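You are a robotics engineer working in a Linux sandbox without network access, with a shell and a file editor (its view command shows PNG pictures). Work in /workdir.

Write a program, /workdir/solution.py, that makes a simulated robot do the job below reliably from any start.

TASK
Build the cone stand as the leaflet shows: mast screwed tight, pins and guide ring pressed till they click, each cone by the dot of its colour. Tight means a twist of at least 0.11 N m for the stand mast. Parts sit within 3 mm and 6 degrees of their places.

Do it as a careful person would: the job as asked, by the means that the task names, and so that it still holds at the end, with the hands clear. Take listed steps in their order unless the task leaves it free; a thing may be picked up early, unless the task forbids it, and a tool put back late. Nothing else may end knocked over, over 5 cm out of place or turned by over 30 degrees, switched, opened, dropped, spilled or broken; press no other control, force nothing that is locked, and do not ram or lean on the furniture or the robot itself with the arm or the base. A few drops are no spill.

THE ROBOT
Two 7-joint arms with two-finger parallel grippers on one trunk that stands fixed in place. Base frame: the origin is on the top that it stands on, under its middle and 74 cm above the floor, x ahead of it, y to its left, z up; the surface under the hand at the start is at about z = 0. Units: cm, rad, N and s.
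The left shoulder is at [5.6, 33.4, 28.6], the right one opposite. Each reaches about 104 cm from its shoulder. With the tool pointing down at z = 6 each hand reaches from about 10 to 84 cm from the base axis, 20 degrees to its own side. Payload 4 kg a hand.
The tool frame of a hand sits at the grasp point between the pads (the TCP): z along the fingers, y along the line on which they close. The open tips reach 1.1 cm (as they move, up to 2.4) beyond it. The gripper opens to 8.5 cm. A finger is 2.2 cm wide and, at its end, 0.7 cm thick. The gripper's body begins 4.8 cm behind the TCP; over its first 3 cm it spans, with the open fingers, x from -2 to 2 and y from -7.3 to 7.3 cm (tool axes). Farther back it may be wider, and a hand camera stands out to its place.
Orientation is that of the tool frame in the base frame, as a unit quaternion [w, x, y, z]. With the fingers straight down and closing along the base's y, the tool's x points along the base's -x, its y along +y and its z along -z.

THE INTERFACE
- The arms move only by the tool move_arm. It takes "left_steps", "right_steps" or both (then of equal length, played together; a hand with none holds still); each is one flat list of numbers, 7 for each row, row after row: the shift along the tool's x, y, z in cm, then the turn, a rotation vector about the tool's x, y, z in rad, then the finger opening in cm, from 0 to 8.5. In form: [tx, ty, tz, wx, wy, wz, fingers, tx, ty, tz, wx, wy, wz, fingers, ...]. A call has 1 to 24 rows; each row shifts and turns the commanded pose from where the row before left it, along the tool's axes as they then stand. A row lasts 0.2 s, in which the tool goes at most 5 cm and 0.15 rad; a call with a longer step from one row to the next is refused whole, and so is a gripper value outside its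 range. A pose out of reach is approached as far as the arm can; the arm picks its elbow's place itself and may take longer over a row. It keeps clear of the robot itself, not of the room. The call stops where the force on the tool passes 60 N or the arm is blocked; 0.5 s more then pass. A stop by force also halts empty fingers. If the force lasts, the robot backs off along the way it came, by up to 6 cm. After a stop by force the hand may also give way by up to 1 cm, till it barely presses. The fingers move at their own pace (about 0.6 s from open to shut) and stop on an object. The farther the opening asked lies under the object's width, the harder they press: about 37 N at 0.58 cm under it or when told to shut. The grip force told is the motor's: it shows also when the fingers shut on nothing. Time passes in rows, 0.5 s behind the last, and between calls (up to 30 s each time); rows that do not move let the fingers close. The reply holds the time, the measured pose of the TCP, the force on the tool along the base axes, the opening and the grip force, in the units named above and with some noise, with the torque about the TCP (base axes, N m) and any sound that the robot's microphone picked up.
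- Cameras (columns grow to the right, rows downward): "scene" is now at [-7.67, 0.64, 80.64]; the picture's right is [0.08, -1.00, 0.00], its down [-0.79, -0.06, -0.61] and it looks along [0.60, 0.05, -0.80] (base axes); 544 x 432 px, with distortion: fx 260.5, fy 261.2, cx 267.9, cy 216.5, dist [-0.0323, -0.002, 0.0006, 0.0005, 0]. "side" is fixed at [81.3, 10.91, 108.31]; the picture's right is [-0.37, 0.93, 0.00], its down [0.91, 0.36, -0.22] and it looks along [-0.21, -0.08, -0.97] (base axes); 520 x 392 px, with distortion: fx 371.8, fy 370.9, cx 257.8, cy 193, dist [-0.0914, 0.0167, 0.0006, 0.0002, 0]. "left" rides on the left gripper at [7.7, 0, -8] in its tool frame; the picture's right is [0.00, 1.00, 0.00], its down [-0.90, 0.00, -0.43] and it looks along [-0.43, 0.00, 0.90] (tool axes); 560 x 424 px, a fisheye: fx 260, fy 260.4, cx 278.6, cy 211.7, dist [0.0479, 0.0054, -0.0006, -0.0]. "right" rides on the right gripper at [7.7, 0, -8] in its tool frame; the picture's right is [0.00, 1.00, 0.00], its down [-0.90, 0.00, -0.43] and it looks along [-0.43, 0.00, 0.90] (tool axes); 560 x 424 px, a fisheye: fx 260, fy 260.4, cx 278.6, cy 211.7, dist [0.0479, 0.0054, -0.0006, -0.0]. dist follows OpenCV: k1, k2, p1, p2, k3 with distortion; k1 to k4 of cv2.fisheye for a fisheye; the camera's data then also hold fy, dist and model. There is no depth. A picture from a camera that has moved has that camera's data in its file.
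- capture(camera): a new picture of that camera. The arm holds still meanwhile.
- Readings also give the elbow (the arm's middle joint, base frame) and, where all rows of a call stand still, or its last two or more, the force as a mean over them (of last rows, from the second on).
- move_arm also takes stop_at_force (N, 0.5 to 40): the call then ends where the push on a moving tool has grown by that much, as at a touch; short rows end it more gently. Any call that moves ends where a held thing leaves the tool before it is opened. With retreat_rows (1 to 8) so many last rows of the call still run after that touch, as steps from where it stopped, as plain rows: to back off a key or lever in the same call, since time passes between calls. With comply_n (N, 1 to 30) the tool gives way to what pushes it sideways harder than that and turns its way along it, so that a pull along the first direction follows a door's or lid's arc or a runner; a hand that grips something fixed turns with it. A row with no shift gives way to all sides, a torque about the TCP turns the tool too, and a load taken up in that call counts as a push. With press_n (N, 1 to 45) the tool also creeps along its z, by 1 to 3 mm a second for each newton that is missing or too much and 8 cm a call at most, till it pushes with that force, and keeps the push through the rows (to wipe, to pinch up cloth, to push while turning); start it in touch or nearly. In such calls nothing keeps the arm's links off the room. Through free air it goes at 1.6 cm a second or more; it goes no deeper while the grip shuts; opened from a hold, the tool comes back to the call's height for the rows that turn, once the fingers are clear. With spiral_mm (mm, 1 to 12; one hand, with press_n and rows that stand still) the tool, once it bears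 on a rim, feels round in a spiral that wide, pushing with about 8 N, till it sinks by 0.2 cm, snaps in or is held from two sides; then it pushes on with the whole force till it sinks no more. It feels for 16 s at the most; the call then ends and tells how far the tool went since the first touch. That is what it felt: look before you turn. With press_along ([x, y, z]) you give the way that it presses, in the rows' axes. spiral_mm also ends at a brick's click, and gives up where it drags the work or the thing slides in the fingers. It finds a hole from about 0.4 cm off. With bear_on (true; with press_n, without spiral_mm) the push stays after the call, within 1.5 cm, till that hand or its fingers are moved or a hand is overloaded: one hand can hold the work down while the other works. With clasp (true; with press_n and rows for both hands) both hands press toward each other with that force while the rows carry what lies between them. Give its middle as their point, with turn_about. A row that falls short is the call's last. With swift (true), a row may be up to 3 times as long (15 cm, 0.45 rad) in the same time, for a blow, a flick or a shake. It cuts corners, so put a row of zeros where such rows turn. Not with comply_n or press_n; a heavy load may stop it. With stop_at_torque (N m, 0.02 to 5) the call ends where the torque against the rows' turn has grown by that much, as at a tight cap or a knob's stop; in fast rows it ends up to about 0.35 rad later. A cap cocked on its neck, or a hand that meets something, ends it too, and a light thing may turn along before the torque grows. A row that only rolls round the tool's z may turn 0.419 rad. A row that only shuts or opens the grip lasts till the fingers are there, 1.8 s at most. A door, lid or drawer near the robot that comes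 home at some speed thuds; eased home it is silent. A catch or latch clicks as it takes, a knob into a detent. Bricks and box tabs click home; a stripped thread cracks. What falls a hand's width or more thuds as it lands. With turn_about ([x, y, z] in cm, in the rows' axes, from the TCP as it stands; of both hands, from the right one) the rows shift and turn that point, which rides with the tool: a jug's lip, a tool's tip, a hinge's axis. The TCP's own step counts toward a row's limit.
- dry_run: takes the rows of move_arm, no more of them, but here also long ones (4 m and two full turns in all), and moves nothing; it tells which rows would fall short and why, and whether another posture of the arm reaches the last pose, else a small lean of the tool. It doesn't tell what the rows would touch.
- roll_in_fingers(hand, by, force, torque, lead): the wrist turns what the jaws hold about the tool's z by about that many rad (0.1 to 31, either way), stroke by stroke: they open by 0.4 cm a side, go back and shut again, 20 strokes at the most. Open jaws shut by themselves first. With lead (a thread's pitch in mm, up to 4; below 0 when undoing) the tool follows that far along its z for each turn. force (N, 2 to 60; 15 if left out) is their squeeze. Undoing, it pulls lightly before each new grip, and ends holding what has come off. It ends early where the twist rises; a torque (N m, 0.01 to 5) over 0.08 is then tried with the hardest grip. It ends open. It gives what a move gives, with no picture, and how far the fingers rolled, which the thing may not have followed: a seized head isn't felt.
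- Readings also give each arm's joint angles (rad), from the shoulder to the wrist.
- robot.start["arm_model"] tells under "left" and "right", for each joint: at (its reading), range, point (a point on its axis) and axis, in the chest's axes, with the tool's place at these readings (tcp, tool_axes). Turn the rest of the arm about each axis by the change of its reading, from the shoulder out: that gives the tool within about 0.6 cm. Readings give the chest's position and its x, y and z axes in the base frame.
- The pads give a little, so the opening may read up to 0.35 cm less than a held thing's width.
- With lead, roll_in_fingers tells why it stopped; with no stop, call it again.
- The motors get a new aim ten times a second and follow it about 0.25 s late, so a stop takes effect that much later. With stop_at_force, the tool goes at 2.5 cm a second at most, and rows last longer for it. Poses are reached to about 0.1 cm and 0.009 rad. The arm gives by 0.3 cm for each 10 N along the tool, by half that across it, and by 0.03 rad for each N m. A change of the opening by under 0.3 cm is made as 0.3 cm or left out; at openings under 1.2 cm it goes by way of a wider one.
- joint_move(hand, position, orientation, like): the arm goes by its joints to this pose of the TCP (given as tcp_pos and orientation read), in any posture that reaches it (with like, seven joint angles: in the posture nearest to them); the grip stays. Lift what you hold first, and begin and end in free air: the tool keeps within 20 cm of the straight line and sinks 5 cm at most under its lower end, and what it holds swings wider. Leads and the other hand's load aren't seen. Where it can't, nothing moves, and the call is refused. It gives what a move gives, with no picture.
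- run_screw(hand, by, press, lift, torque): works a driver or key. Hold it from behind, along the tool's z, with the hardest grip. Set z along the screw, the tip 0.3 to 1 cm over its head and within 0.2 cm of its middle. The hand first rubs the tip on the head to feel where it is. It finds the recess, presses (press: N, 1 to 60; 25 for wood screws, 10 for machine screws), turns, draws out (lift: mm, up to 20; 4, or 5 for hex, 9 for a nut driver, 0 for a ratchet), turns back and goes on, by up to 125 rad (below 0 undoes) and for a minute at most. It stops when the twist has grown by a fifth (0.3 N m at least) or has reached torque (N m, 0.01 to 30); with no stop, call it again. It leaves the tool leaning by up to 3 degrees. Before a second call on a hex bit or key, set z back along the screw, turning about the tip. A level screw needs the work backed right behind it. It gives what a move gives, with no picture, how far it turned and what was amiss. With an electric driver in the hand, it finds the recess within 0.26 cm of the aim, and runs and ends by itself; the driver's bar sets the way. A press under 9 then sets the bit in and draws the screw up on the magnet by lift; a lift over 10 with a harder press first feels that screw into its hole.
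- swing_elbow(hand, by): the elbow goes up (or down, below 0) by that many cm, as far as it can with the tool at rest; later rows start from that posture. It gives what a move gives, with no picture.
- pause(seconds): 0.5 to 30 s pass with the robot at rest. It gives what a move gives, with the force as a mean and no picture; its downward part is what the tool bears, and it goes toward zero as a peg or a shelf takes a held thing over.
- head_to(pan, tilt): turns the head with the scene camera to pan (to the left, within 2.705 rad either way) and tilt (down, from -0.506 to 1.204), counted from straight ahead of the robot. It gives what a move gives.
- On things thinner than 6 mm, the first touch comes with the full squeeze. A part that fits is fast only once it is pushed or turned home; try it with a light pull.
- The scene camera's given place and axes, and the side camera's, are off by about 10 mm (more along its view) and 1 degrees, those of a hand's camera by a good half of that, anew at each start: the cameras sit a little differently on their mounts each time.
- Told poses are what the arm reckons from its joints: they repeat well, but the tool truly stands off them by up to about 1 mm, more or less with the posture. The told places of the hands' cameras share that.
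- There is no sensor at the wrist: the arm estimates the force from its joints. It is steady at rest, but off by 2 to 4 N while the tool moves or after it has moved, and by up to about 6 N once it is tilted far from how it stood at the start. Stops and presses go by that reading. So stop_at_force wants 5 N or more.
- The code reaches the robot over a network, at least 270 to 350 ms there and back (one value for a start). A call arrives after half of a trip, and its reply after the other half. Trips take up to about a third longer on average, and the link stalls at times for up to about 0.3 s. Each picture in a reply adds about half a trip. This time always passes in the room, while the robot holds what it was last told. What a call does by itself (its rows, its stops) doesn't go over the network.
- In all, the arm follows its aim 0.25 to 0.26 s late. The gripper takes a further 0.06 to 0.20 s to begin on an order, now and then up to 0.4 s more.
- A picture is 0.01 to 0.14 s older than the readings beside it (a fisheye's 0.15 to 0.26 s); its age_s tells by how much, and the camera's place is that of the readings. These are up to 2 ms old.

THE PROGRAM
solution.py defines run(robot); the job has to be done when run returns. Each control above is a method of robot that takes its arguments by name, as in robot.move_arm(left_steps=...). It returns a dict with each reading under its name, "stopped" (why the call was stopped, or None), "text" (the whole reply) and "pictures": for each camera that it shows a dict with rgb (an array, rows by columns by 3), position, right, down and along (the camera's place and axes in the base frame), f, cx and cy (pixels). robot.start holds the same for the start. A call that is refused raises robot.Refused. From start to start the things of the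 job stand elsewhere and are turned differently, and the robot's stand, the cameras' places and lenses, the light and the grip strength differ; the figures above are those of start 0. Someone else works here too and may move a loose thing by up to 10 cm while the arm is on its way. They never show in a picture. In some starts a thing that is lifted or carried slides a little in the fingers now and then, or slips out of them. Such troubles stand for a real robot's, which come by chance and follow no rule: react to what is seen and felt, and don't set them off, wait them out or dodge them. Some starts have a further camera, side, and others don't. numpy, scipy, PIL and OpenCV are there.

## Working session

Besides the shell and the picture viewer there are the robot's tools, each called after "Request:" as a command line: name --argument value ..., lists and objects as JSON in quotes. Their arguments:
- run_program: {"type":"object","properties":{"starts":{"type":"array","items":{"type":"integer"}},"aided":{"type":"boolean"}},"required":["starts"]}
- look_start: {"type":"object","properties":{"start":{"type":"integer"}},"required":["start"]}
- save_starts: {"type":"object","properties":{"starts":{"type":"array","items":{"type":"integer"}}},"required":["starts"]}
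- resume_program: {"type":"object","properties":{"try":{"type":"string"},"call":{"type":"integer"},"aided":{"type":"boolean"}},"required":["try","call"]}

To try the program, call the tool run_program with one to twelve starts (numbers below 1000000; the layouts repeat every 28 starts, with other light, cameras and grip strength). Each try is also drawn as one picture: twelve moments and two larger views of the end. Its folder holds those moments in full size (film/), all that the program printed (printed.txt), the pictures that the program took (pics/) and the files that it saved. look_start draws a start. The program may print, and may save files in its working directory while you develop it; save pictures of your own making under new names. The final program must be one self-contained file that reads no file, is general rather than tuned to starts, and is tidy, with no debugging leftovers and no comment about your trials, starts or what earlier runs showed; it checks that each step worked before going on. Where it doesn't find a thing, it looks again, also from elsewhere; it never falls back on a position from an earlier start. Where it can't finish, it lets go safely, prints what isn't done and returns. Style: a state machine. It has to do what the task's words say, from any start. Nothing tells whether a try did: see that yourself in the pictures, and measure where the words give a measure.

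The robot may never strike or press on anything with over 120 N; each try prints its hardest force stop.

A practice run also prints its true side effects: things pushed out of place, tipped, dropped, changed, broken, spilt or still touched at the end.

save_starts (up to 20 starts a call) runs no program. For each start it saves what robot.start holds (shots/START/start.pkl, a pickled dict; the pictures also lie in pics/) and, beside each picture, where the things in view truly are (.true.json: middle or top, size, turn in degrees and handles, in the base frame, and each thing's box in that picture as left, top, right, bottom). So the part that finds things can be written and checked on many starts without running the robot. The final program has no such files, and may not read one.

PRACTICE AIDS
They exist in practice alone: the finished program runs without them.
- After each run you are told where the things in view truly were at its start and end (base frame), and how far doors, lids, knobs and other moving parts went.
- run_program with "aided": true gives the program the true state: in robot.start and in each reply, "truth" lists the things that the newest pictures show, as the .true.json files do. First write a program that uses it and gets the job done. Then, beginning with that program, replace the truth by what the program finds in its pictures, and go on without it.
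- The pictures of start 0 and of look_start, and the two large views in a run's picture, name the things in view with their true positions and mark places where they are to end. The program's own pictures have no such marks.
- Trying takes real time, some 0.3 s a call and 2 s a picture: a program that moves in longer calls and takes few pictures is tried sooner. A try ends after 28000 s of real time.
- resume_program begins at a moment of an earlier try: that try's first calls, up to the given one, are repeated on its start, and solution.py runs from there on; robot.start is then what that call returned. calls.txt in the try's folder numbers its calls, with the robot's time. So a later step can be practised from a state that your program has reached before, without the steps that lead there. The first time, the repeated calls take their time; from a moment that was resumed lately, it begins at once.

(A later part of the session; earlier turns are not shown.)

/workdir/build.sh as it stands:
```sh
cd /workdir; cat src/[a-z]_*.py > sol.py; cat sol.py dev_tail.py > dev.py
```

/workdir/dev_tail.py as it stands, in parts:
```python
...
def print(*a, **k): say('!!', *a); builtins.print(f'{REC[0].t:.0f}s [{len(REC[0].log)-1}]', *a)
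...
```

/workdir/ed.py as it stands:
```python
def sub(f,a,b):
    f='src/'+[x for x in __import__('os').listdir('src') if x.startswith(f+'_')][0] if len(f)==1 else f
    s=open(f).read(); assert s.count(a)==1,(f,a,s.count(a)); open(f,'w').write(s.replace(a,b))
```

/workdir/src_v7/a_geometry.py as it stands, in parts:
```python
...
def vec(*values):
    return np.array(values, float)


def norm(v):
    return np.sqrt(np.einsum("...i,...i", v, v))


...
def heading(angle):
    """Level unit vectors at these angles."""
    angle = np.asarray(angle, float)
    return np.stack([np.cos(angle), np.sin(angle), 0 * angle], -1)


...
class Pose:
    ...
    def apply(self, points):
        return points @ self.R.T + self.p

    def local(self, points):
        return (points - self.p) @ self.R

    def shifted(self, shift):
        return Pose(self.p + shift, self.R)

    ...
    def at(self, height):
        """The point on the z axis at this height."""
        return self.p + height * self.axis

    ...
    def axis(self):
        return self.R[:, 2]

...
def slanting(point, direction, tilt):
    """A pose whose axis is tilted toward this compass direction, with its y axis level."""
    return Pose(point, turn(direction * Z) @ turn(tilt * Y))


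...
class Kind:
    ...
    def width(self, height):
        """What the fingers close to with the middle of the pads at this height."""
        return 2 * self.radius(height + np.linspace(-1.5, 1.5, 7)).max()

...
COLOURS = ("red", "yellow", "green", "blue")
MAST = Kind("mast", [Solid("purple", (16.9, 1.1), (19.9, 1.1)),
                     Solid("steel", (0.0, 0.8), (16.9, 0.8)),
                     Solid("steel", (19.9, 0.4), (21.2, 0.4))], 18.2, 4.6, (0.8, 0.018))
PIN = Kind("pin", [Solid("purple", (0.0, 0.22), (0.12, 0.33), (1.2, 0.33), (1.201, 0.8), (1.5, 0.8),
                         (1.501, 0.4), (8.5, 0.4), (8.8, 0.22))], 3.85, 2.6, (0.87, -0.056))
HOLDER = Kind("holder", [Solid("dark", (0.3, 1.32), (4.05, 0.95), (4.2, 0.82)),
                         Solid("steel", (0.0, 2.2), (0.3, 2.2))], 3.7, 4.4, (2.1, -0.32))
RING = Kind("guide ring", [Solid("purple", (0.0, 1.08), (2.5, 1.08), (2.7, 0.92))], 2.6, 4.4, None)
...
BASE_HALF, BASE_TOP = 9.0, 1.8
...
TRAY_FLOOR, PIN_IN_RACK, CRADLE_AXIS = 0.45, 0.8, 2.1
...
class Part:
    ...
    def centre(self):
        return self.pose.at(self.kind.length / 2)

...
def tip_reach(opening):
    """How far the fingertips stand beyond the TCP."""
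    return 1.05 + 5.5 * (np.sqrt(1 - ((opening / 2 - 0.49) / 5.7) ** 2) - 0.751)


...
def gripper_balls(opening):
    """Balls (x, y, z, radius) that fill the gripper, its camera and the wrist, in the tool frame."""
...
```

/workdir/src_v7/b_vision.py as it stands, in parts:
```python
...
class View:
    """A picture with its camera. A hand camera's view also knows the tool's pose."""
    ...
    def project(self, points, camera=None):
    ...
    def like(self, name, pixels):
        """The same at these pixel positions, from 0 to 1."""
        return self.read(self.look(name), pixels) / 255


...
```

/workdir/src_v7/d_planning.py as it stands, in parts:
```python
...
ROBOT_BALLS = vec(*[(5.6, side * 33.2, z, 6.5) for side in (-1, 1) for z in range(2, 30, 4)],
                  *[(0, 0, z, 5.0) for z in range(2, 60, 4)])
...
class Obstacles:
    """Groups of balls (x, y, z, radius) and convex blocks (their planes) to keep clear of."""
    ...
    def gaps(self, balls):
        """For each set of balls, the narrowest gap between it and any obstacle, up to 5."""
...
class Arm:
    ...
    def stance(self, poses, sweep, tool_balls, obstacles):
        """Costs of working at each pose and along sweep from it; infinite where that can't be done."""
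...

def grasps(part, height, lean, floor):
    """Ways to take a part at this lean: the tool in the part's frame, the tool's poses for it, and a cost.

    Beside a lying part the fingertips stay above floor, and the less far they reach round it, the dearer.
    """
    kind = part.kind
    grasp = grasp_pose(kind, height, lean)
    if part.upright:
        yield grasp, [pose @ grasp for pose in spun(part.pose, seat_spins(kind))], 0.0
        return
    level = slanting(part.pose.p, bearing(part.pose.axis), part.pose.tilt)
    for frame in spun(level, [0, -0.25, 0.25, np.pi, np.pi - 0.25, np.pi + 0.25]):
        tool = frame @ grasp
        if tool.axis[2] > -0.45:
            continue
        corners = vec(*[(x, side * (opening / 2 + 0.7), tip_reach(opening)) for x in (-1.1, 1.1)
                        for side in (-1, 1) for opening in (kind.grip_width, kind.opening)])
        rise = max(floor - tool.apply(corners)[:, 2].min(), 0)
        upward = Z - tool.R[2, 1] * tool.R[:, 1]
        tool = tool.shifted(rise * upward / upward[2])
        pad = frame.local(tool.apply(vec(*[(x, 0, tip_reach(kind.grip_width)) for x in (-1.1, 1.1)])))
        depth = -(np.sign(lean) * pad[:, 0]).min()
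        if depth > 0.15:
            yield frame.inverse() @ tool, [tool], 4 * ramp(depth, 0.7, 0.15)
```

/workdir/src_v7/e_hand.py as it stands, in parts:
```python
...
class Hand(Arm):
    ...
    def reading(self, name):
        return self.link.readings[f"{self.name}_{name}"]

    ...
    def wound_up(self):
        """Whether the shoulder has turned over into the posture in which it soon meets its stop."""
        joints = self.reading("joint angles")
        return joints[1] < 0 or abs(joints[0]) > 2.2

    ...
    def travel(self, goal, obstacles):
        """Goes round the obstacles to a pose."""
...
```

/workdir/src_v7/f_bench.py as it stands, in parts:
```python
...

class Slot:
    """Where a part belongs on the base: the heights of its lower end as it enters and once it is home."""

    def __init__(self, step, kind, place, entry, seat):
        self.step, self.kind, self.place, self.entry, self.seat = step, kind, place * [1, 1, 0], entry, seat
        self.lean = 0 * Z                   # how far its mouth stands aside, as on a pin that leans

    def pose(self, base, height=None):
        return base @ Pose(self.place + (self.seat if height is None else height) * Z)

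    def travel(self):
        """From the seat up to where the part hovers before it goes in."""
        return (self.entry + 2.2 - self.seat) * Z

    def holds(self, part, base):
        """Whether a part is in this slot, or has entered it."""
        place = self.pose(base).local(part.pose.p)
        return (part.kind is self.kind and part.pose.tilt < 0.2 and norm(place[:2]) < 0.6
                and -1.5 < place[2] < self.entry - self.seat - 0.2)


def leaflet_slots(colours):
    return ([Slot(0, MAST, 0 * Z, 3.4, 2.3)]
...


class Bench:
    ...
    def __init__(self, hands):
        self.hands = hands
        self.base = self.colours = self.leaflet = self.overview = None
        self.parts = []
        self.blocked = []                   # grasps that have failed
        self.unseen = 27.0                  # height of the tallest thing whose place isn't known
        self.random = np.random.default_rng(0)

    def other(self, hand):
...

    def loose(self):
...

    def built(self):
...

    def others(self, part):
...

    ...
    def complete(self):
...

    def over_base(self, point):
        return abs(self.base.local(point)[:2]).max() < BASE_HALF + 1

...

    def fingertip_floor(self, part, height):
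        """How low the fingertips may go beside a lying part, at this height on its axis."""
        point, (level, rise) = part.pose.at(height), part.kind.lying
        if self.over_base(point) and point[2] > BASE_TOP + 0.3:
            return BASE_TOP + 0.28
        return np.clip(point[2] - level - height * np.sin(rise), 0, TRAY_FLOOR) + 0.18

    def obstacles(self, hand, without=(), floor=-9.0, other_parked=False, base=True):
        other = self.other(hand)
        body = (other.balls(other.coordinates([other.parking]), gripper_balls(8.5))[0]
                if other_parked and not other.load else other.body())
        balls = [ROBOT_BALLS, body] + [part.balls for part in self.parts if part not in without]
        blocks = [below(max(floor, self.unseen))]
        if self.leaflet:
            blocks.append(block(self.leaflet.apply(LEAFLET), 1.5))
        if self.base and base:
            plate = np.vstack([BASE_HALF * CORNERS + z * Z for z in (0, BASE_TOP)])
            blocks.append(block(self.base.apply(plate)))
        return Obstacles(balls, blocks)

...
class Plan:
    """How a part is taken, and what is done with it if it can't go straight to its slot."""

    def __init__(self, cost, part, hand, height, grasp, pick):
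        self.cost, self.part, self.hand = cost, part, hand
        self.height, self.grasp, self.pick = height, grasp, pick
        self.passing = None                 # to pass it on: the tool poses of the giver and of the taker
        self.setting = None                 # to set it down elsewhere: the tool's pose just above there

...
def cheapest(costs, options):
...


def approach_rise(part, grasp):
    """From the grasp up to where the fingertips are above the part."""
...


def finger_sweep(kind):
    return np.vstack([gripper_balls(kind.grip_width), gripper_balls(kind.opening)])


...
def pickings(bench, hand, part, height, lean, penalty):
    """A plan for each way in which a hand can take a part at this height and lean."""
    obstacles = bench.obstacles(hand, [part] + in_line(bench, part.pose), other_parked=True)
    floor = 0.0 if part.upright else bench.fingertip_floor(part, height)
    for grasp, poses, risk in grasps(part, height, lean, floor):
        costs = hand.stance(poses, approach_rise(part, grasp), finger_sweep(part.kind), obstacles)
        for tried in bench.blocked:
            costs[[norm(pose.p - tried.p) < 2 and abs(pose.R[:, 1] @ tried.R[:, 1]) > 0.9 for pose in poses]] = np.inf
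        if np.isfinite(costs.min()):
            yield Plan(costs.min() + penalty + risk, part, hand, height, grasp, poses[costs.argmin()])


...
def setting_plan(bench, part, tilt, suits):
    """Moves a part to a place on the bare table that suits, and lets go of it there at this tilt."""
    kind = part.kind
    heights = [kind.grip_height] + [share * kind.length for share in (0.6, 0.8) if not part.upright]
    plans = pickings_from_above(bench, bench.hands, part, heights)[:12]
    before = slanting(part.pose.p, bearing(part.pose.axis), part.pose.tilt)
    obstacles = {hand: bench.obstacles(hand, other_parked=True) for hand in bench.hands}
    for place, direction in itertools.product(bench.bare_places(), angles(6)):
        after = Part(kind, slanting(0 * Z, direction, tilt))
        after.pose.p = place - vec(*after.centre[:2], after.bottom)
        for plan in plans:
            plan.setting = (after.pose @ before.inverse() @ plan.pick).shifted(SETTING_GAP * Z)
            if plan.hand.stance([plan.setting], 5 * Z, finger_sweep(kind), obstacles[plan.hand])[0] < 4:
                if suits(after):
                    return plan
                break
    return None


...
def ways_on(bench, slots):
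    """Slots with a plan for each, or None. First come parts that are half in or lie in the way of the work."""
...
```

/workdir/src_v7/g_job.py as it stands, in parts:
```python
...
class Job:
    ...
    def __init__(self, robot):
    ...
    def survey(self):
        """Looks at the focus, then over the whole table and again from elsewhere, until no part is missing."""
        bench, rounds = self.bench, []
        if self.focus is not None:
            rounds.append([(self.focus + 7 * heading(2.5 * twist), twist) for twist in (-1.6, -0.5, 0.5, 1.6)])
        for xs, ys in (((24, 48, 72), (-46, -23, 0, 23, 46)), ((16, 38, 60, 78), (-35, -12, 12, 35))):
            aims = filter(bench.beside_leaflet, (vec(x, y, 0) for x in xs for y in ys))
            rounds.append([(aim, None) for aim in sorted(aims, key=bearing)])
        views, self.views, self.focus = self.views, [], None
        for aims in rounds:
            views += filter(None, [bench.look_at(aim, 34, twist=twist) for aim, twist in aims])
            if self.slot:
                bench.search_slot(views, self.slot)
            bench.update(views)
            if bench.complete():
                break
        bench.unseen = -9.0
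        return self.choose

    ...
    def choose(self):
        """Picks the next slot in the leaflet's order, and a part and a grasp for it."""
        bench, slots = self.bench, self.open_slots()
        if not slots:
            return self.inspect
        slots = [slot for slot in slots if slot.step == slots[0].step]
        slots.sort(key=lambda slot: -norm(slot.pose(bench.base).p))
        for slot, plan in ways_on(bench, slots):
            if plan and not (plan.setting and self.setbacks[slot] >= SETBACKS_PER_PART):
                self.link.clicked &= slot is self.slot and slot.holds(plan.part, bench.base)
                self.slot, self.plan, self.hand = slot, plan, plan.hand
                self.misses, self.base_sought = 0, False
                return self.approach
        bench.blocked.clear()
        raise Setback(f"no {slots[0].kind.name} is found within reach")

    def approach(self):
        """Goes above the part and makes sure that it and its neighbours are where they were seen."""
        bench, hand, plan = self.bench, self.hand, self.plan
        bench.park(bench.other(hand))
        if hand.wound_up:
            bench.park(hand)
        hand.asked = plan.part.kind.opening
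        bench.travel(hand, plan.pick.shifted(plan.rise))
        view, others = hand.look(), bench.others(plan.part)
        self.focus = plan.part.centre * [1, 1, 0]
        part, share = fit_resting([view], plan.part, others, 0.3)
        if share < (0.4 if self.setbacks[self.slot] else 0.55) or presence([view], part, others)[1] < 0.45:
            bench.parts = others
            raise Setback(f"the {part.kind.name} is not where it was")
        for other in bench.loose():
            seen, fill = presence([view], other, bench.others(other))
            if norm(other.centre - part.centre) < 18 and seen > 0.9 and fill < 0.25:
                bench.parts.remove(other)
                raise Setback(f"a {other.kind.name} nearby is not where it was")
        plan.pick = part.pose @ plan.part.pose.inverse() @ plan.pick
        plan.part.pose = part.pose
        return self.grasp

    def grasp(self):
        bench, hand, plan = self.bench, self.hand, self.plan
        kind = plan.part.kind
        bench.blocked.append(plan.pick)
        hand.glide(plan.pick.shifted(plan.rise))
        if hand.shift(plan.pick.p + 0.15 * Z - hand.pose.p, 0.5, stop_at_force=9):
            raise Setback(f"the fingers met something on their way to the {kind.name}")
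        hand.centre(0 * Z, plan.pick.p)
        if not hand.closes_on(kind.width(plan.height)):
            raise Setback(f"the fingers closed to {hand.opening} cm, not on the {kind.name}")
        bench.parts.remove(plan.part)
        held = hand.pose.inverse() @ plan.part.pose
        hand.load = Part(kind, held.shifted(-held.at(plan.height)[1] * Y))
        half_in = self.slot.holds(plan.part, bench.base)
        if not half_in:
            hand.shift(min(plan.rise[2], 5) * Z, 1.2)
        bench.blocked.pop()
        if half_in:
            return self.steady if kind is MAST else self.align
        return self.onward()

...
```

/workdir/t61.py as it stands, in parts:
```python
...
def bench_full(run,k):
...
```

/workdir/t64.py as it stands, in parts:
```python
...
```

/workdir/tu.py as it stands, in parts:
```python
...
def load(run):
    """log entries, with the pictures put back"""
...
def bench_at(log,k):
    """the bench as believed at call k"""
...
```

```bash
cd /workdir; export OMP_NUM_THREADS=1 OPENBLAS_NUM_THREADS=1; cat ed.py; python - <<'E'
from ed import sub
sub('e','''        """Whether the shoulder has turned over into the posture in which it soon meets its stop."""
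        joints = self.reading("joint angles")
        return joints[1] < 0 or abs(joints[0]) > 2.2''','''        """Whether the shoulder or the wrist has turned over into a posture in which it soon meets its stop."""
        joints = self.reading("joint angles")
        return joints[1] < 0 or abs(joints[0]) > 2.2 or joints[5] < -0.7''')
sub('f','''        self.blocked = []                   # grasps that have failed
''','''        self.blocked = []                   # grasps that have failed
        self.awaited = None                 # the slot in work, into which a part may have fallen
''')
sub('f','''    def fingertip_floor(self, part, height):
        """How low the fingertips may go beside a lying part, at this height on its axis."""
        point, (level, rise) = part.pose.at(height), part.kind.lying
        if self.over_base(point) and point[2] > BASE_TOP + 0.3:
            return BASE_TOP + 0.28
        return np.clip(point[2] - level - height * np.sin(rise), 0, TRAY_FLOOR) + 0.18
''','''    def fingertip_floor(self, part, height, opening):
        """How low the fingertips may go beside a lying part, at this height on its axis."""
        point, (level, rise) = part.pose.at(height), part.kind.lying
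        if self.over_base(point) and point[2] > BASE_TOP + 0.3:
            return BASE_TOP + 0.28
        flat = [z + radius - 0.1 for other in self.others(part) for x, y, z, radius in other.balls
                if z + radius < FLAT and np.hypot(x - point[0], y - point[1]) < opening / 2 + 1.5]
        return max([np.clip(point[2] - level - height * np.sin(rise), 0, TRAY_FLOOR) + 0.18, *flat])
''')
sub('f','''        balls = [ROBOT_BALLS, body] + [part.balls for part in self.parts if part not in without]
''','''        balls = [part.balls for part in self.parts if part not in without]
        balls = [ROBOT_BALLS, body] + [group[group[:, 2:].sum(1) >= min(FLAT, group[:, 2].max())] for group in balls]
        if self.awaited and floor > 0 and not hand.load:
            balls.append(Part(self.awaited.kind, self.awaited.pose(self.base)).balls)
''')
sub('f','''class Slot:''','''FLAT = 1.3                                  # the fingers reach over what is lower than this, not round it


class Slot:''')
sub('f','''    def __init__(self, cost, part, hand, height, grasp, pick):
        self.cost, self.part, self.hand = cost, part, hand
''','''    def __init__(self, cost, part, hand, opening, height, grasp, pick):
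        self.cost, self.part, self.hand, self.opening = cost, part, hand, opening
''')
sub('f','''def finger_sweep(kind):
    return np.vstack([gripper_balls(kind.grip_width), gripper_balls(kind.opening)])
''','''def finger_sweep(kind, opening=None):
    return np.vstack([gripper_balls(kind.grip_width), gripper_balls(opening or kind.opening)])
''')
sub('f','''    floor = 0.0 if part.upright else bench.fingertip_floor(part, height)
    for grasp, poses, risk in grasps(part, height, lean, floor):
        costs = hand.stance(poses, approach_rise(part, grasp), finger_sweep(part.kind), obstacles)
        for tried in bench.blocked:
            costs[[norm(pose.p - tried.p) < 2 and abs(pose.R[:, 1] @ tried.R[:, 1]) > 0.9 for pose in poses]] = np.inf
        if np.isfinite(costs.min()):
            yield Plan(costs.min() + penalty + risk, part, hand, height, grasp, poses[costs.argmin()])
''','''    kind = part.kind
    openings = [(kind.opening, 0)] + [(kind.width(height) + 0.8, 2.5)] * (not part.upright)
    for opening, snugness in openings:
        floor = 0.0 if part.upright else bench.fingertip_floor(part, height, opening)
        for grasp, poses, risk in grasps(part, height, lean, floor, opening):
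            costs = hand.stance(poses, approach_rise(part, grasp), finger_sweep(kind, opening), obstacles)
            costs[[bench.has_failed(pose) for pose in poses]] = np.inf
            cost, pose = cheapest(costs + penalty + snugness + risk, poses)
            if np.isfinite(cost):
                yield Plan(cost, part, hand, opening, height, grasp, pose)
''')
sub('f','''    def over_base(self, point):''','''    def has_failed(self, pick):
        return any(norm(pick.p - tried.p) < 2 and abs(pick.R[:, 1] @ tried.R[:, 1]) > 0.9 for tried in self.blocked)

    def over_base(self, point):''')
sub('f','''for share in (0.6, 0.8) if not part.upright]''','''for share in (0.6, 0.8, 0.92) if not part.upright]''')
sub('d','def grasps(part, height, lean, floor):','def grasps(part, height, lean, floor, opening):')
sub('d','''        corners = vec(*[(x, side * (opening / 2 + 0.7), tip_reach(opening)) for x in (-1.1, 1.1)
                        for side in (-1, 1) for opening in (kind.grip_width, kind.opening)])''','''        corners = vec(*[(x, side * (width / 2 + 0.7), tip_reach(width)) for x in (-1.1, 1.1)
                        for side in (-1, 1) for width in (kind.grip_width, opening)])''')
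sub('g','''        hand.asked = plan.part.kind.opening
        bench.travel(hand, plan.pick.shifted(plan.rise))
''','''        hand.asked = plan.opening
        bench.blocked.append(plan.pick)
        bench.travel(hand, plan.pick.shifted(plan.rise))
''')
sub('g','''        kind = plan.part.kind
        bench.blocked.append(plan.pick)
''','''        kind = plan.part.kind
''')
sub('g','''                self.slot, self.plan, self.hand = slot, plan, plan.hand
''','''                self.slot, self.plan, self.hand, bench.awaited = slot, plan, plan.hand, slot
''')
sub('g','''            rounds.append([(self.focus + 7 * heading(2.5 * twist), twist) for twist in (-1.6, -0.5, 0.5, 1.6)])
        for xs, ys in (((24, 48, 72), (-46, -23, 0, 23, 46)), ((16, 38, 60, 78), (-35, -12, 12, 35))):
            aims = filter(bench.beside_leaflet, (vec(x, y, 0) for x in xs for y in ys))
            rounds.append([(aim, None) for aim in sorted(aims, key=bearing)])
        views, self.views, self.focus = self.views, [], None
''','''            middle = self.focus + self.slot.entry / 2 * bench.over_base(self.focus) * Z
            twists = vec(-1.6, -0.5, 0.5, 1.6) + bench.random.uniform(-0.3, 0.3, 4)
            rounds.append([(middle + 7 * heading(2.5 * twist), twist) for twist in twists])
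        shift = bench.random.uniform(-6, 6, 3) * [1, 1, 0] * bool(self.setbacks)
        for xs, ys in (((24, 48, 72), (-46, -23, 0, 23, 46)), ((16, 38, 60, 78), (-35, -12, 12, 35))):
            aims = filter(bench.beside_leaflet, (vec(x, y, 0) + shift for x in xs for y in ys))
            rounds.append([(aim, None) for aim in sorted(aims, key=bearing)])
        views, self.views = self.views, []
''')
sub('g','''            if bench.complete():
                break
''','''            if bench.complete():
                self.focus = None
                break
''')
E
grep -n "focus" src/g_job.py
```

```text
def sub(f,a,b):
    f='src/'+[x for x in __import__('os').listdir('src') if x.startswith(f+'_')][0] if len(f)==1 else f
    s=open(f).read(); assert s.count(a)==1,(f,a,s.count(a)); open(f,'w').write(s.replace(a,b))
21:        self.focus = None                   # where a part went missing
91:        """Looks at the focus, then over the whole table and again from elsewhere, until no part is missing."""
93:        if self.focus is not None:
94:            middle = self.focus + self.slot.entry / 2 * bench.over_base(self.focus) * Z
108:                self.focus = None
157:        self.focus = plan.part.centre * [1, 1, 0]
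202:        self.focus = hand.carried.centre * [1, 1, 0]
393:        hand.load, self.focus = None, bench.base.p
456:            self.slot, self.focus = part.slot, None if fitted else part.centre * [1, 1, 0]
468:                part.slot, self.focus = part.slot if fast else None, part.centre * [1, 1, 0]
472:        self.focus = None
495:                hand.load, self.focus = None, hand.pose.p * [1, 1, 0]
498:                self.focus = hand.carried.centre * [1, 1, 0]
508:            return self.relocate if self.base_lost else self.choose if begun and self.focus is None else self.survey
523:        self.focus = self.hand.carried.centre * [1, 1, 0]
```

```bash
cd /workdir; export OMP_NUM_THREADS=1 OPENBLAS_NUM_THREADS=1; python - <<'E'
from ed import sub
sub('f','''        balls = [part.balls for part in self.parts if part not in without]
        balls = [ROBOT_BALLS, body] + [group[group[:, 2:].sum(1) >= min(FLAT, group[:, 2].max())] for group in balls]
''','''        balls = [ROBOT_BALLS, body] + [part.balls for part in self.parts if part not in without]
        balls = [group[group[:, 2] + group[:, 3] >= FLAT] for group in balls]
''')
sub('d','self.groups, self.blocks = groups, blocks','self.groups, self.blocks = list(filter(len, groups)), blocks')
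E
sh build.sh; cat > t69.py <<'E'
from t61 import *
for run,k,kind,st in (('026_start132',376,PIN,1),('026_start134',428,PIN,1),('025_start114',142,MAST,0),('025_start117',486,HOLDER,2),('025_start128',289,PIN,1),('025_start128',442,PIN,1)):
        b=bench_full(run,k); part=[p for p in b.loose() if p.kind is kind and not p.upright][0]
        slots=[s for s in leaflet_slots(COLOURS) if s.step==st and not any(s.holds(p,b.base) for p in b.built())]
        slots.sort(key=lambda slot: -norm(slot.pose(b.base).p))
        t=time.time()
        s,p=next(((s,p) for s,p in ways_on(b,slots) if p),(None,None))
        print(run,k,part.centre.round(1),len(slots),p and (s.place,p.part.kind.name,p.part.centre.round(1),p.hand.name,round(p.cost,1),p.opening,p.height,p.pick.p.round(1),p.pick.axis.round(2),p.pick.R[:,1].round(2),p.setting and p.setting.p.round()),round(time.time()-t,1))
E
python t69.py; head -c 1500 t58.py
```

```text
026_start132 376 [64.1 13.8  0.6] 1 (array([-5., -5.,  0.]), 'pin', array([64.1, 13.8,  0.6]), 'left', np.float64(6.7), 2.6, np.float64(8.096000000000002), array([67.7, 14.2,  2.7]), array([ 0.14,  0.01, -0.99]), array([ 0.1 , -0.99,  0.  ]), array([42.,  0.,  4.])) 0.9
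026_start134 428 [52.6 16.3  1.2] 1 (array([-5.,  5.,  0.]), 'pin', array([52.6, 16.3,  1.2]), 'left', np.float64(7.6), 2.6, np.float64(8.096000000000002), array([50. , 13.8,  3.4]), array([-0.1 , -0.1 , -0.99]), array([-0.7 ,  0.72,  0.  ]), array([40.,  3.,  4.])) 1.3
025_start114 142 [53.2  4.7  2.8] 1 (array([0., 0., 0.]), 'mast', array([53.2,  4.7,  2.8]), 'left', np.float64(2.9), 4.6, 10.2, array([53.1,  5.2,  4.6]), array([ 0.03, -0.2 , -0.98]), array([-0.99, -0.14,  0.  ]), None) 0.3
025_start117 486 [ 55.4 -17.7   1.7] 4 (array([ 5., -5.,  0.]), 'holder', array([ 62.5, -38.9,   2.5]), 'right', np.float64(0.5), 4.4, 3.7, array([ 62.5, -38.9,   4.6]), array([ 0.,  0., -1.]), array([-0.97,  0.26, -0.  ]), None) 2.9
025_start128 289 [64.4  6.9  2.4] 4 (array([-5.,  5.,  0.]), 'pin', array([64.4,  6.9,  2.4]), 'left', np.float64(7.5), 2.6, 3.85, array([64.3,  7.7,  4.7]), array([ 0.08, -0.51, -0.86]), array([-0.99, -0.15,  0.  ]), array([42.,  0.,  4.])) 1.9
025_start128 442 [64.1  7.1  2.4] 1 None 25.8
import re,glob,numpy as np
rows=[]
for f in sorted(glob.glob('runs/02[0-4]_*/dev.txt')):
    L=open(f).read().split('\n'); kind=None; err=None
    for i,l in enumerate(L):
        m=re.search(r'choose (\w+ ?\w*) at',l)
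        if m: kind=m.group(1)
        m=re.search(r'fit_held pin x2.*ERR \[([^\]]*)\] tilt',l)
        if m: err=eval(m.group(1))
        if kind=='pin' and re.search(r' align $',l):
            seq=[]
            for k in L[i+1:]:
                m=re.search(r"\{'(\w+)': (\d+)(.*?)\} +(touch)? *(snap)? *at \[([^\]]*)\].*F \[([^\]]*)\]",k)
                if m: seq.append((m.group(1)[0]+m.group(2)+('S' if 'spiral' in m.group(3) else ''),eval(m.group(6))[2],bool(m.group(5))))
                if ' release' in k or k.startswith('!!'): break
            if seq and seq[0][1]>1.35: print(f[5:17],np.round(err,2),' '.join(f'{a}:{z:.2f}{"*" if s else ""}' for a,z,s in seq),k[:30] if k.startswith('!!') else '')
            rows.append(seq[0][1] if seq else np.nan)
print(len(rows),np.nanpercentile(rows,[0,25,50,75,90,100]))
```

```bash
cd /workdir; export OMP_NUM_THREADS=1 OPENBLAS_NUM_THREADS=1; cat > t70.py <<'E'
from tu import *
rng=np.random.default_rng(int(sys.argv[1])); N=int(sys.argv[2])
for run in sys.argv[3:]:
    log=load(run); e=next(e for e in log if e[0]=='capture' and e[1]['camera']=='scene'); ov=View(e[2]['pictures']['scene'])
    ks=[k for k,e in enumerate(log) if k and e[3]['state']=='carry' and log[k-1][3]['state']!='carry']
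    for k in rng.choice(ks,N):
        b=bench_at(log,k); b.overview=ov; h=next(h for h in b.hands if h.load); kind=h.load.kind; p0=h.pose.p*[1,1,0]; h.load=None
        if kind is RING: continue
        all_slots=leaflet_slots(COLOURS); name,place=log[k][3]['slot']; goal=b.base.apply(place)
        for _ in range(200):
            c=p0+(goal-p0)*rng.uniform(0,1.05)+rng.normal(size=3)*[3,3,0]
            level=BASE_TOP if abs(b.base.local(c)[:2]).max()<9 else 0 if ov.like('table',ov.project(c[None]))[0]>0.5 else TRAY_FLOOR
            part=Part(kind,slanting(0*Z,rng.uniform(0,6.3),np.pi/2-kind.lying[1])); part.pose.p=c-part.centre*[1,1,0]+(level-part.bottom)*Z
            ob=Obstacles([q.balls[q.balls[:,3]>0.4] if q.kind is RING else q.balls for q in b.parts],b.obstacles(h).blocks[1:])
            if ob.gaps(part.balls)>-0.25: break
        b.parts.append(part)
        step={MAST:0,PIN:1,HOLDER:2}.get(kind,3)
        slots=[s for s in all_slots if s.step==step and not any(s.holds(p,b.base) for p in b.built())] if step<3 else [Slot(3,kind,place,9.4,2.4)]
        slots.sort(key=lambda slot: -norm(slot.pose(b.base).p))
        # only the fallen part counts
        for q in b.loose():
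            if q.kind is kind and q is not part and kind is not MAST: q.slot=True
        t=time.time(); s,p=next(((s,p) for s,p in ways_on(b,slots) if p),(None,None))
        print(run[4:],k,kind.name[-6:],'lvl',level,b.base.local(part.centre).round(1)[:2],'NONE' if not p else ('clear' if p.part is not part else 'lay' if p.setting else 'pass' if p.passing else 'direct')+f' {p.cost:.0f} op {p.opening:.1f}',f'{time.time()-t:.0f}s',flush=True)
        if not p: pickle.dump((run,k,kind.name,part.pose.p,part.pose.R),open('none.pkl','ab'))
E
rm -f none.pkl; (timeout 560 python t70.py 1 16 024_start121 024_start122 024_start123 024_start116 > o1.txt &  timeout 560 python t70.py 2 16 024_start124 024_start125 024_start126 024_start120 > o2.txt; wait); cat o1.txt o2.txt | awk '{k=$3; for(i=1;i<=NF;i++) if($i ~ /^(NONE|clear|lay|pass|direct)$/) r=$i; if (k ~ /cone/ || $4 ~ /cone/) k="cone"; c[k" "r]++} END{for(x in c) print x,c[x]}' | sort; grep NONE o1.txt o2.txt
```

```text
cone NONE 1
cone clear 1
cone direct 26
cone lay 9
holder NONE 1
holder clear 7
holder direct 1
holder lay 25
mast pass 9
pin NONE 5
pin direct 14
pin lay 21
o1.txt:start121 500 e cone lvl 1.8 [-4.  -1.1] NONE 2s
o1.txt:start121 267 pin lvl 0 [ 1.  10.8] NONE 1s
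o1.txt:start116 264 pin lvl 1.8 [2.3 0.6] NONE 2s
o2.txt:start124 332 holder lvl 1.8 [ 3.7 -5.3] NONE 3s
o2.txt:start124 204 pin lvl 0.45 [ 4.5 36.7] NONE 1s
o2.txt:start126 301 pin lvl 1.8 [-3.8  6. ] NONE 1s
o2.txt:start126 235 pin lvl 1.8 [-0.2  3.6] NONE 1s
```

```bash
cd /workdir; export OMP_NUM_THREADS=1 OPENBLAS_NUM_THREADS=1; cat > t71.py <<'E'
import pickle,sys,glob,numpy as np
for d in sorted(sum((glob.glob(f'runs/{a}*') for a in sys.argv[1:]),[])):
    log=pickle.load(open(d+'/log.pkl','rb')); last={}
    for k,e in enumerate(log):
        if e[0]=='capture' and not isinstance(e[2],str) and e[2].get('truth'):
            t=e[2]['truth']; t=t if isinstance(t,list) else t.get('things',[])
            for x in t:
                n=x['name']
                if any(w in n for w in('pin','holder','rayon','mast','guide')): continue
                key=n+('L' if x['centre'][1]>0 else 'R')*('tray' in n)
                if key in last and np.linalg.norm(np.subtract(x['centre'],last[key][1]))>0.55: print(d[5:],n,last[key][0],last[key][2],'->',k,e[3]['state'],np.subtract(x['centre'],last[key][1]).round(1))
                last[key]=(k,x['centre'],e[3]['state'])
E
python t71.py 020 024 025 026
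```

```text
024_start108 cone stand base 264 examine -> 280 verify [-0.8  0.1  0. ]
024_start112 cone stand base 156 examine -> 161 steady [-3.6 -1.5  0. ]
024_start116 cone stand base 153 examine -> 158 steady [6.3 1.  0. ]
025_start129 stand parts tray 147 approach -> 160 hand_over [0.5 1.2 0. ]
026_start135 stand parts tray 162 approach -> 202 steady [0.8 0.2 0. ]
026_start138 cone stand base 852 survey -> 860 survey [ -6.7 -29.8   7.4]
026_start138 cone tray 852 survey -> 868 survey [ -4.6 -12.5   0. ]
026_start138 cone stand base 914 approach -> 925 examine [15.2 19.6 -7.4]
```

```bash
cd /workdir; export OMP_NUM_THREADS=1 OPENBLAS_NUM_THREADS=1; grep -v "  fit " runs/026_start135/dev.txt | sed -n '1,22p' | cut -c1-170; python t64.py 026_start135 160 202 | cut -c1-175; python t64.py 024_start108 264 280 | cut -c1-200
```

```text
    17s [9] cpu  1.0 overlook base [49.75, -5.25, 0.0] 46.4 leaflet [22.3, -18.2, 0.0] 146
    90s [59] cpu  4.0 calibrate base [47.37, -6.18, 0.0] 44.4 leaflet [20.4, -19.3, 0.0] 146
   162s [117] cpu 17.6 survey 14: red  [63.8, -23.5, 5.5] | yell [76.5, -31.5, 5.5] | gree [58.4, -19.0, 5.5] | blue [69.4, -28.9, 5.5] | guid [32.4, 13.2, 1.8] | mast [3
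   162s [117] cpu  0.2 choose mast at [37.71, 25.15, 2.04] right cost 0.5 lean 90 -> [47.37, -6.18, 2.3]
      fit_resting mast x1 share 0.89  moved [0.01, 0.11, 0.0] [-0.0, -0.0, 0.1] ERR [0.02, 0.05, -0.06] tilt 90/90 was ERR [0.01, -0.05, -0.06] 
   192s [124] cpu  1.1 approach [37.72, 25.25, 2.04]
   201s [128] cpu  0.0 grasp op 1.57 in hand [-10.23, -0.03, 1.54] axis [1.0, 0.002, 0.004] base [47.37, -6.18, 0.0] 44.4
DROPS [np.str_('mast'), np.str_('pin'), np.str_('holder'), np.str_('ring')]
!! DROP mast at [47.58, 2.76, 16.51]
      [130]   dropped on purpose  
   206s [130] cpu  0.0 hand_over op 0.0 in hand [-10.23, -0.03, 1.54] axis [1.0, 0.002, 0.004] base [47.37, -6.18, 0.0] 44.4
!! hand_over: the mast has left the fingers
   206s [130] cpu  0.0 recover 
   259s [158] cpu  3.6 survey 14: red  [63.8, -23.3, 5.7] | yell [76.5, -31.5, 5.5] | gree [58.4, -19.0, 5.6] | blue [69.4, -28.9, 5.5] | guid [32.5, 13.2, 1.8] | pin [22
   259s [158] cpu  0.3 choose mast at [45.17, 10.92, 1.61] right cost 0.4 lean 90 -> [47.37, -6.18, 2.3]
      fit_resting mast x1 share 0.80  moved [-0.48, -0.19, -0.0] [-0.0, -0.0, -1.6] ERR [-0.06, 0.17, -0.7] tilt 90/94 was ERR [0.17, 0.22, -0.69] 
   266s [162] cpu  0.3 approach [44.94, 10.87, 1.6]
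   276s [167] cpu  0.0 grasp op 1.57 in hand [-10.26, -0.06, 1.72] axis [1.0, 0.006, 0.002] base [47.37, -6.18, 0.0] 44.4
      fit_held mast x2 share 0.86  moved [-0.02, -0.95, 0.98] [-3.9, 0.0, 0.0] ERR [-0.04, 0.12, 0.01] tilt 49/49 was ERR [-0.02, 0.58, -0.43] 
      fit_held mast x2 share 0.66  moved [0.05, 0.09, -0.1] [0.7, -0.2, 0.2] ERR [0.07, 0.04, 0.06] tilt 49/49 was ERR [0.07, 0.03, 0.06] 
   301s [185] cpu  2.1 hand_over op 2.21 in hand [0.09, 0.09, 18.7] axis [-0.008, -0.002, -1.0] base [47.37, -6.18, 0.0] 44.4
   313s [190] cpu  0.1 carry 
160 approach move_arm right 6 265.1 [45.42, 10.65, 9.09] ax [ 0.  0. -1.] el [41.29, -19.8, 47.31] F [0.2, -1.4, 0.0] [0.382, 1.124, -1.093, 1.232, 0.976, 1.318, 0.644]  
161 approach pause
162 approach capture
163 grasp move_arm right 1 268.1 [45.1, 10.51, 9.03] ax [ 0.  0. -1.] el [41.19, -19.9, 47.51] F [0.5, -0.8, 0.0] [0.38, 1.117, -1.089, 1.25, 0.972, 1.307, 0.609]  
164 grasp move_arm right 12 271.4 [45.12, 10.48, 3.13] ax [ 0.  0. -1.] el [42.49, -19.2, 44.4] F [2.4, -1.3, 0.4] [0.384, 1.197, -1.047, 1.288, 1.037, 1.213, 0.572]  
165 grasp move_arm right 1 272.4 [45.11, 10.51, 3.05] ax [ 0.  0. -1.] el [42.49, -19.2, 44.4] F [2.3, -1.5, 1.5] [0.384, 1.197, -1.045, 1.288, 1.037, 1.211, 0.571]  
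166 grasp move_arm right 2 274.0 [45.11, 10.57, 3.34] ax [ 0.  0. -1.] el [42.42, -19.1, 44.48] F [1.2, -2.5, 6.1] [0.386, 1.196, -1.047, 1.283, 1.033, 1.218, 0.576]  
167 grasp move_arm right 5 275.8 [45.09, 10.44, 7.99] ax [ 0.  0. -1.] el [41.4, -19.8, 47.22] F [-0.4, -0.3, -1.9] [0.38, 1.127, -1.073, 1.258, 0.974, 1.286, 0.609]  
168 hand_over dry_run
169 hand_over move_arm right 11 279.3 [51.97, -6.96, 20.06] ax [ 0.    0.7  -0.71] el [37.21, -56.5, 44.22] F [-1.2, 0.0, -1.1] [-0.616, 1.204, -1.531, 1.716, 0.744, 0.82, 0.6
170 hand_over dry_run
171 hand_over move_arm left 16 283.8 [52.15, 3.9, 28.89] ax [ 0.   -0.71 -0.71] el [26.99, 38.9, 64.6] F [-0.2, -2.6, 1.2] [-0.246, 0.553, -0.62, 1.593, -0.565, 0.927, -1.002]
172 hand_over pause
173 hand_over capture
174 hand_over pause
175 hand_over capture
176 hand_over move_arm left 1 289.4 [52.16, 4.39, 28.45] ax [-0.02 -0.75 -0.66] el [28.07, 40.69, 63.6] F [-0.8, -3.0, 1.7] [-0.307, 0.599, -0.658, 1.613, -0.618, 0.929, -0.91
177 hand_over move_arm left 12 292.6 [52.01, 0.08, 24.72] ax [-0.02 -0.75 -0.66] el [30.98, 39.0, 61.89] F [-0.7, -1.4, 2.3] [-0.208, 0.665, -0.654, 1.644, -0.635, 0.787, -0.9
178 hand_over move_arm left 1 293.6 [52.02, 0.2, 24.77] ax [-0.02 -0.75 -0.66] el [30.87, 38.98, 62.0] F [-0.1, -1.4, 2.2] [-0.211, 0.665, -0.654, 1.646, -0.635, 0.789, -0.899
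179 hand_over move_arm left 2 295.2 [52.02, 0.19, 24.78] ax [-0.02 -0.75 -0.66] el [30.87, 38.98, 62.0] F [0.0, -1.2, 2.3] [-0.211, 0.665, -0.654, 1.646, -0.635, 0.787, -0.899
180 hand_over move_arm right 2 296.9 [51.97, -6.97, 20.05] ax [ 0.    0.7  -0.71] el [37.2, -56.5, 44.31] F [-1.1, 0.2, -0.4] [-0.616, 1.204, -1.531, 1.716, 0.742, 0.82, 0.691
181 hand_over move_arm right 3 298.3 [51.92, -11.22, 24.32] ax [ 0.    0.7  -0.71] el [34.32, -59.11, 45.59] F [-1.6, 1.9, -0.3] [-0.714, 1.171, -1.621, 1.676, 0.663, 0.953, 0
182 hand_over pause
183 hand_over capture
184 hand_over pause
185 hand_over capture
186 carry dry_run
187 carry move_arm right 24 308.9 [36.13, -62.05, 33.02] ax [ 0.  0. -1.] el [6.6, -51.48, 66.4] F [1.3, -0.8, -1.7] [-1.491, 0.468, -1.133, 1.454, 0.421, 1.484, -0.386]  
188 carry move_arm right 1 309.9 [36.06, -62.02, 33.03] ax [ 0.  0. -1.] el [6.51, -51.4, 66.4] F [1.0, -0.4, -0.8] [-1.494, 0.466, -1.134, 1.457, 0.421, 1.482, -0.382]  
189 carry dry_run
190 carry move_arm left 8 312.7 [47.41, -6.15, 24.33] ax [-0.01 -0.01 -1.  ] el [26.8, 16.89, 61.41] F [1.1, 1.1, 1.3] [0.679, 0.679, -0.143, 1.096, 0.08, 1.372, -1.841]  
191 examine pause
192 examine capture
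193 examine dry_run
194 examine move_arm right 13 318.7 [50.19, -19.46, 17.34] ax [-0.16  0.74 -0.66] el [31.4, -58.3, 50.6] F [-1.0, 1.9, -1.1] [-0.759, 1.033, -1.08, 1.613, 0.023, 1.018, -0.874
195 examine pause
196 examine capture
197 examine move_arm right 13 323.9 [35.88, -62.0, 33.06] ax [-0.  0. -1.] el [6.4, -51.4, 66.4] F [0.3, 0.8, 0.4] [-1.501, 0.468, -1.141, 1.457, 0.421, 1.487, -0.391]  
198 steady dry_run
199 steady move_arm right 24 335.5 [43.83, -20.62, 18.4] ax [ 0.48 -0.09 -0.87] el [19.41, -37.31, 68.2] F [-0.8, -1.3, 2.4] [-0.253, 0.354, -1.028, 2.255, 1.215, 0.738, -0.34
200 steady move_arm right 8 338.1 [40.93, -0.71, 7.93] ax [ 0.51 -0.1  -0.85] el [31.7, -17.19, 58.0] F [0.4, -0.1, 2.3] [0.574, 0.808, -0.75, 1.981, 1.414, 1.061, -0.859]  
201 steady pause
202 steady capture
264 examine capture
265 examine move_arm right 18 575.1 [35.96, -61.93, 33.07] ax [ 0.01 -0.   -1.  ] el [16.11, -37.8, 69.21] F [0.4, 0.1, -0.5] [-0.384, 0.26, 0.518, 1.506, -0.134, 1.4, 0.162]  
266 align move_arm left 2 576.9 [52.41, 7.96, 6.54] ax [ 0.  0. -1.] el [39.31, 31.01, 54.21] F [1.7, -0.5, 1.6] [0.08, 0.925, -0.757, 1.511, 0.717, 0.998, 0.532]  
267 align move_arm left 1 577.9 [52.52, 8.07, 6.64] ax [ 0.  0. -1.] el [39.3, 31.09, 54.28] F [1.5, -0.8, 1.3] [0.079, 0.925, -0.759, 1.51, 0.716, 1.002, 0.536]  
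268 enter move_arm left 13 580.7 [52.49, 8.03, 6.02] ax [ 0.  0. -1.] el [39.49, 31.02, 54.0] F [1.9, -1.6, 1.5] [0.082, 0.934, -0.752, 1.513, 0.721, 0.99, 0.532] stopped in row 9 (left hand): the for
269 enter move_arm left 6 582.7 [52.44, 8.01, 5.56] ax [ 0. -0. -1.] el [39.6, 30.9, 53.79] F [0.9, -1.4, 8.5] [0.084, 0.937, -0.745, 1.522, 0.726, 0.974, 0.527]  
270 enter move_arm left 6 599.8 [51.74, 8.18, 5.38] ax [-0.   -0.02 -1.  ] el [39.32, 31.31, 54.19] F [0.3, -4.0, 8.7] [0.072, 0.925, -0.738, 1.553, 0.707, 0.941, 0.564]  
271 insert move_arm left 3 601.1 [51.73, 8.15, 5.38] ax [-0.   -0.01 -1.  ] el [39.2, 31.0, 54.41] F [1.5, 0.2, 1.2] [0.08, 0.922, -0.73, 1.553, 0.707, 0.939, 0.548] stopped in row 3 (left hand): the 
272 click move_arm left 6 603.2 [51.72, 8.15, 5.38] ax [ 0.   -0.01 -1.  ] el [39.1, 31.01, 54.4] F [-1.2, 1.6, 17.0] [0.082, 0.92, -0.728, 1.559, 0.709, 0.932, 0.546]  
273 click move_arm left 6 605.2 [51.73, 8.15, 5.32] ax [ 0.01 -0.01 -1.  ] el [39.1, 31.0, 54.49] F [-1.5, 1.3, 25.2] [0.082, 0.918, -0.724, 1.566, 0.712, 0.923, 0.543]  
274 click move_arm left 6 607.3 [51.68, 8.14, 4.93] ax [ 0.01 -0.01 -1.  ] el [39.2, 30.8, 54.41] F [-0.2, 1.9, 31.1] [0.089, 0.92, -0.716, 1.571, 0.719, 0.911, 0.531]  snap
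275 click move_arm left 6 609.3 [51.7, 8.14, 4.93] ax [ 0.01 -0.01 -1.  ] el [39.2, 30.8, 54.3] F [1.2, -0.7, 17.2] [0.087, 0.923, -0.717, 1.566, 0.714, 0.916, 0.539]  
276 release move_arm left 6 611.4 [51.71, 8.14, 4.93] ax [ 0.   -0.01 -1.  ] el [39.3, 30.8, 54.29] F [3.3, -2.0, 5.3] [0.087, 0.925, -0.719, 1.562, 0.71, 0.922, 0.543]  
277 release move_arm left 2 612.8 [51.61, 8.25, 4.81] ax [ 0.   -0.01 -1.  ] el [39.31, 30.91, 54.2] F [2.2, -0.7, 0.5] [0.084, 0.925, -0.719, 1.566, 0.71, 0.92, 0.545]  
278 release move_arm left 6 614.9 [51.66, 8.32, 13.05] ax [ 0.   -0.01 -1.  ] el [36.09, 32.22, 58.01] F [2.2, -0.2, 1.4] [0.051, 0.808, -0.789, 1.494, 0.609, 1.087, 0.621]  
279 verify pause
280 verify capture
```

```bash
cd /workdir; cat exp1.py; cat explib.sh; head -5 runs/025_start128/calls.txt; grep -c "" runs/025_start128/calls.txt; python - <<'E'
import pickle
log=pickle.load(open('runs/025_start128/log.pkl','rb'))
print(len(log), sum(e[0]!='dry_run' for e in log))
E
sed -n 435,445p runs/025_start128/calls.txt | cut -c1-150
```

```text
def run(robot):
    link=Link.__new__(Link); link.robot=robot; link.readings=robot.start; link.clicked=False
    h=Hand.__new__(Hand); Arm.__init__(h,'left'); h.link=link; h.name='left'; h.asked=0; h.load=None
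    home=h.pose; rad=unit((home.p-h.shoulder)*[1,1,0]); tan=np.cross(Z,rad)
    def show(tag):
        F=vec(*h.reading('contact_force')); d=h.pose.p-home.p
        print(tag,f'F r{F@rad:5.1f} t{F@tan:5.1f} z{F[2]:5.1f} pos r{d@rad:5.2f} t{d@tan:5.2f} z{d[2]:5.2f} tilt {np.round(h.pose.axis[:2],3)}',link.readings.get('heard'),str(link.readings['stopped'])[:80])
    def press(f,k):
        along=unit(-Z-k*rad); goal=Pose([*home.p[:2],h.pose.p[2]],home.R)
        h.follow([goal]*6,press_n=f,press_along=(h.pose.R.T@along).tolist()); show(f'press {f} k {k}')
    show('start')
    for k in (0,0.1,0.2,0.3): press(16,k)
    for f in (24,31,38,45): press(f,0.2)
    for k in (0.1,0.15,0.25,0.3): press(40,k)
    along=unit(-Z-0.2*rad); goal=Pose([*home.p[:2],h.pose.p[2]],home.R)
    for d in (1.0,1.3,1.5):
        link.call('move_arm',**h.steps([goal.shifted(s*d*along) for s in (0.4,0.7,0.9,1,1,1)])); show(f'push {d}')
        link.call('pause',seconds=1); show('pause')
        link.call('move_arm',**h.steps([goal]*2)); show(f'back')
    h.grip(2.6); h.shift(9*Z); h.link.picture('left')
cat lib0.py; grep -v 'import \*' vis0.py; sed -n '2,/^if __name__/p' t2.py | head -n -1
python3 -c "
import numpy as np
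print('CO=',{h:np.load(f'corr0_{h}.npy').round(5).tolist() for h in ('left','right')})"
cat <<'F'
pi=np.pi
def see_base(g,h,x,name,ks=range(8)):
    v=View(g.snap(h,name),np.array(CO[h])); z={'left':1.82,'right':1.70}[h]
    x=np.r_[x[:3],z]
    for _ in range(2):
        P=pts(x,5,7.9); m=[disc(v,P[k],0.38 if k<4 else 0.75) for k in ks]
        ok=[(k,a[0]) for k,a in zip(ks,m) if a[2]<0.03 and abs(a[1]-(0.38 if k<4 else 0.75))<0.08]
        r=least_squares(lambda y:np.concatenate([(pts(np.r_[y,z],5,7.9)[k]-c)[:2] for k,c in ok]),x[:3],loss='soft_l1',f_scale=0.03); x=np.r_[r.x,z]
    print('base',h,x.round(3),len(ok),np.abs(r.fun).max().round(3)); return x
F
1 1.5 s move_arm
2 3.1 s move_arm
3 3.5 s dry_run
4 9.2 s move_arm
5 11.4 s move_arm
767
768 602
435 906.4 s move_arm
436 907.7 s pause
437 908.1 s capture
438 908.7 s dry_run
439 910.7 s move_arm
440 912.0 s pause
441 912.4 s capture
442 926.0 s dry_run
443 927.8 s move_arm
444 929.1 s pause
445 929.5 s capture
```

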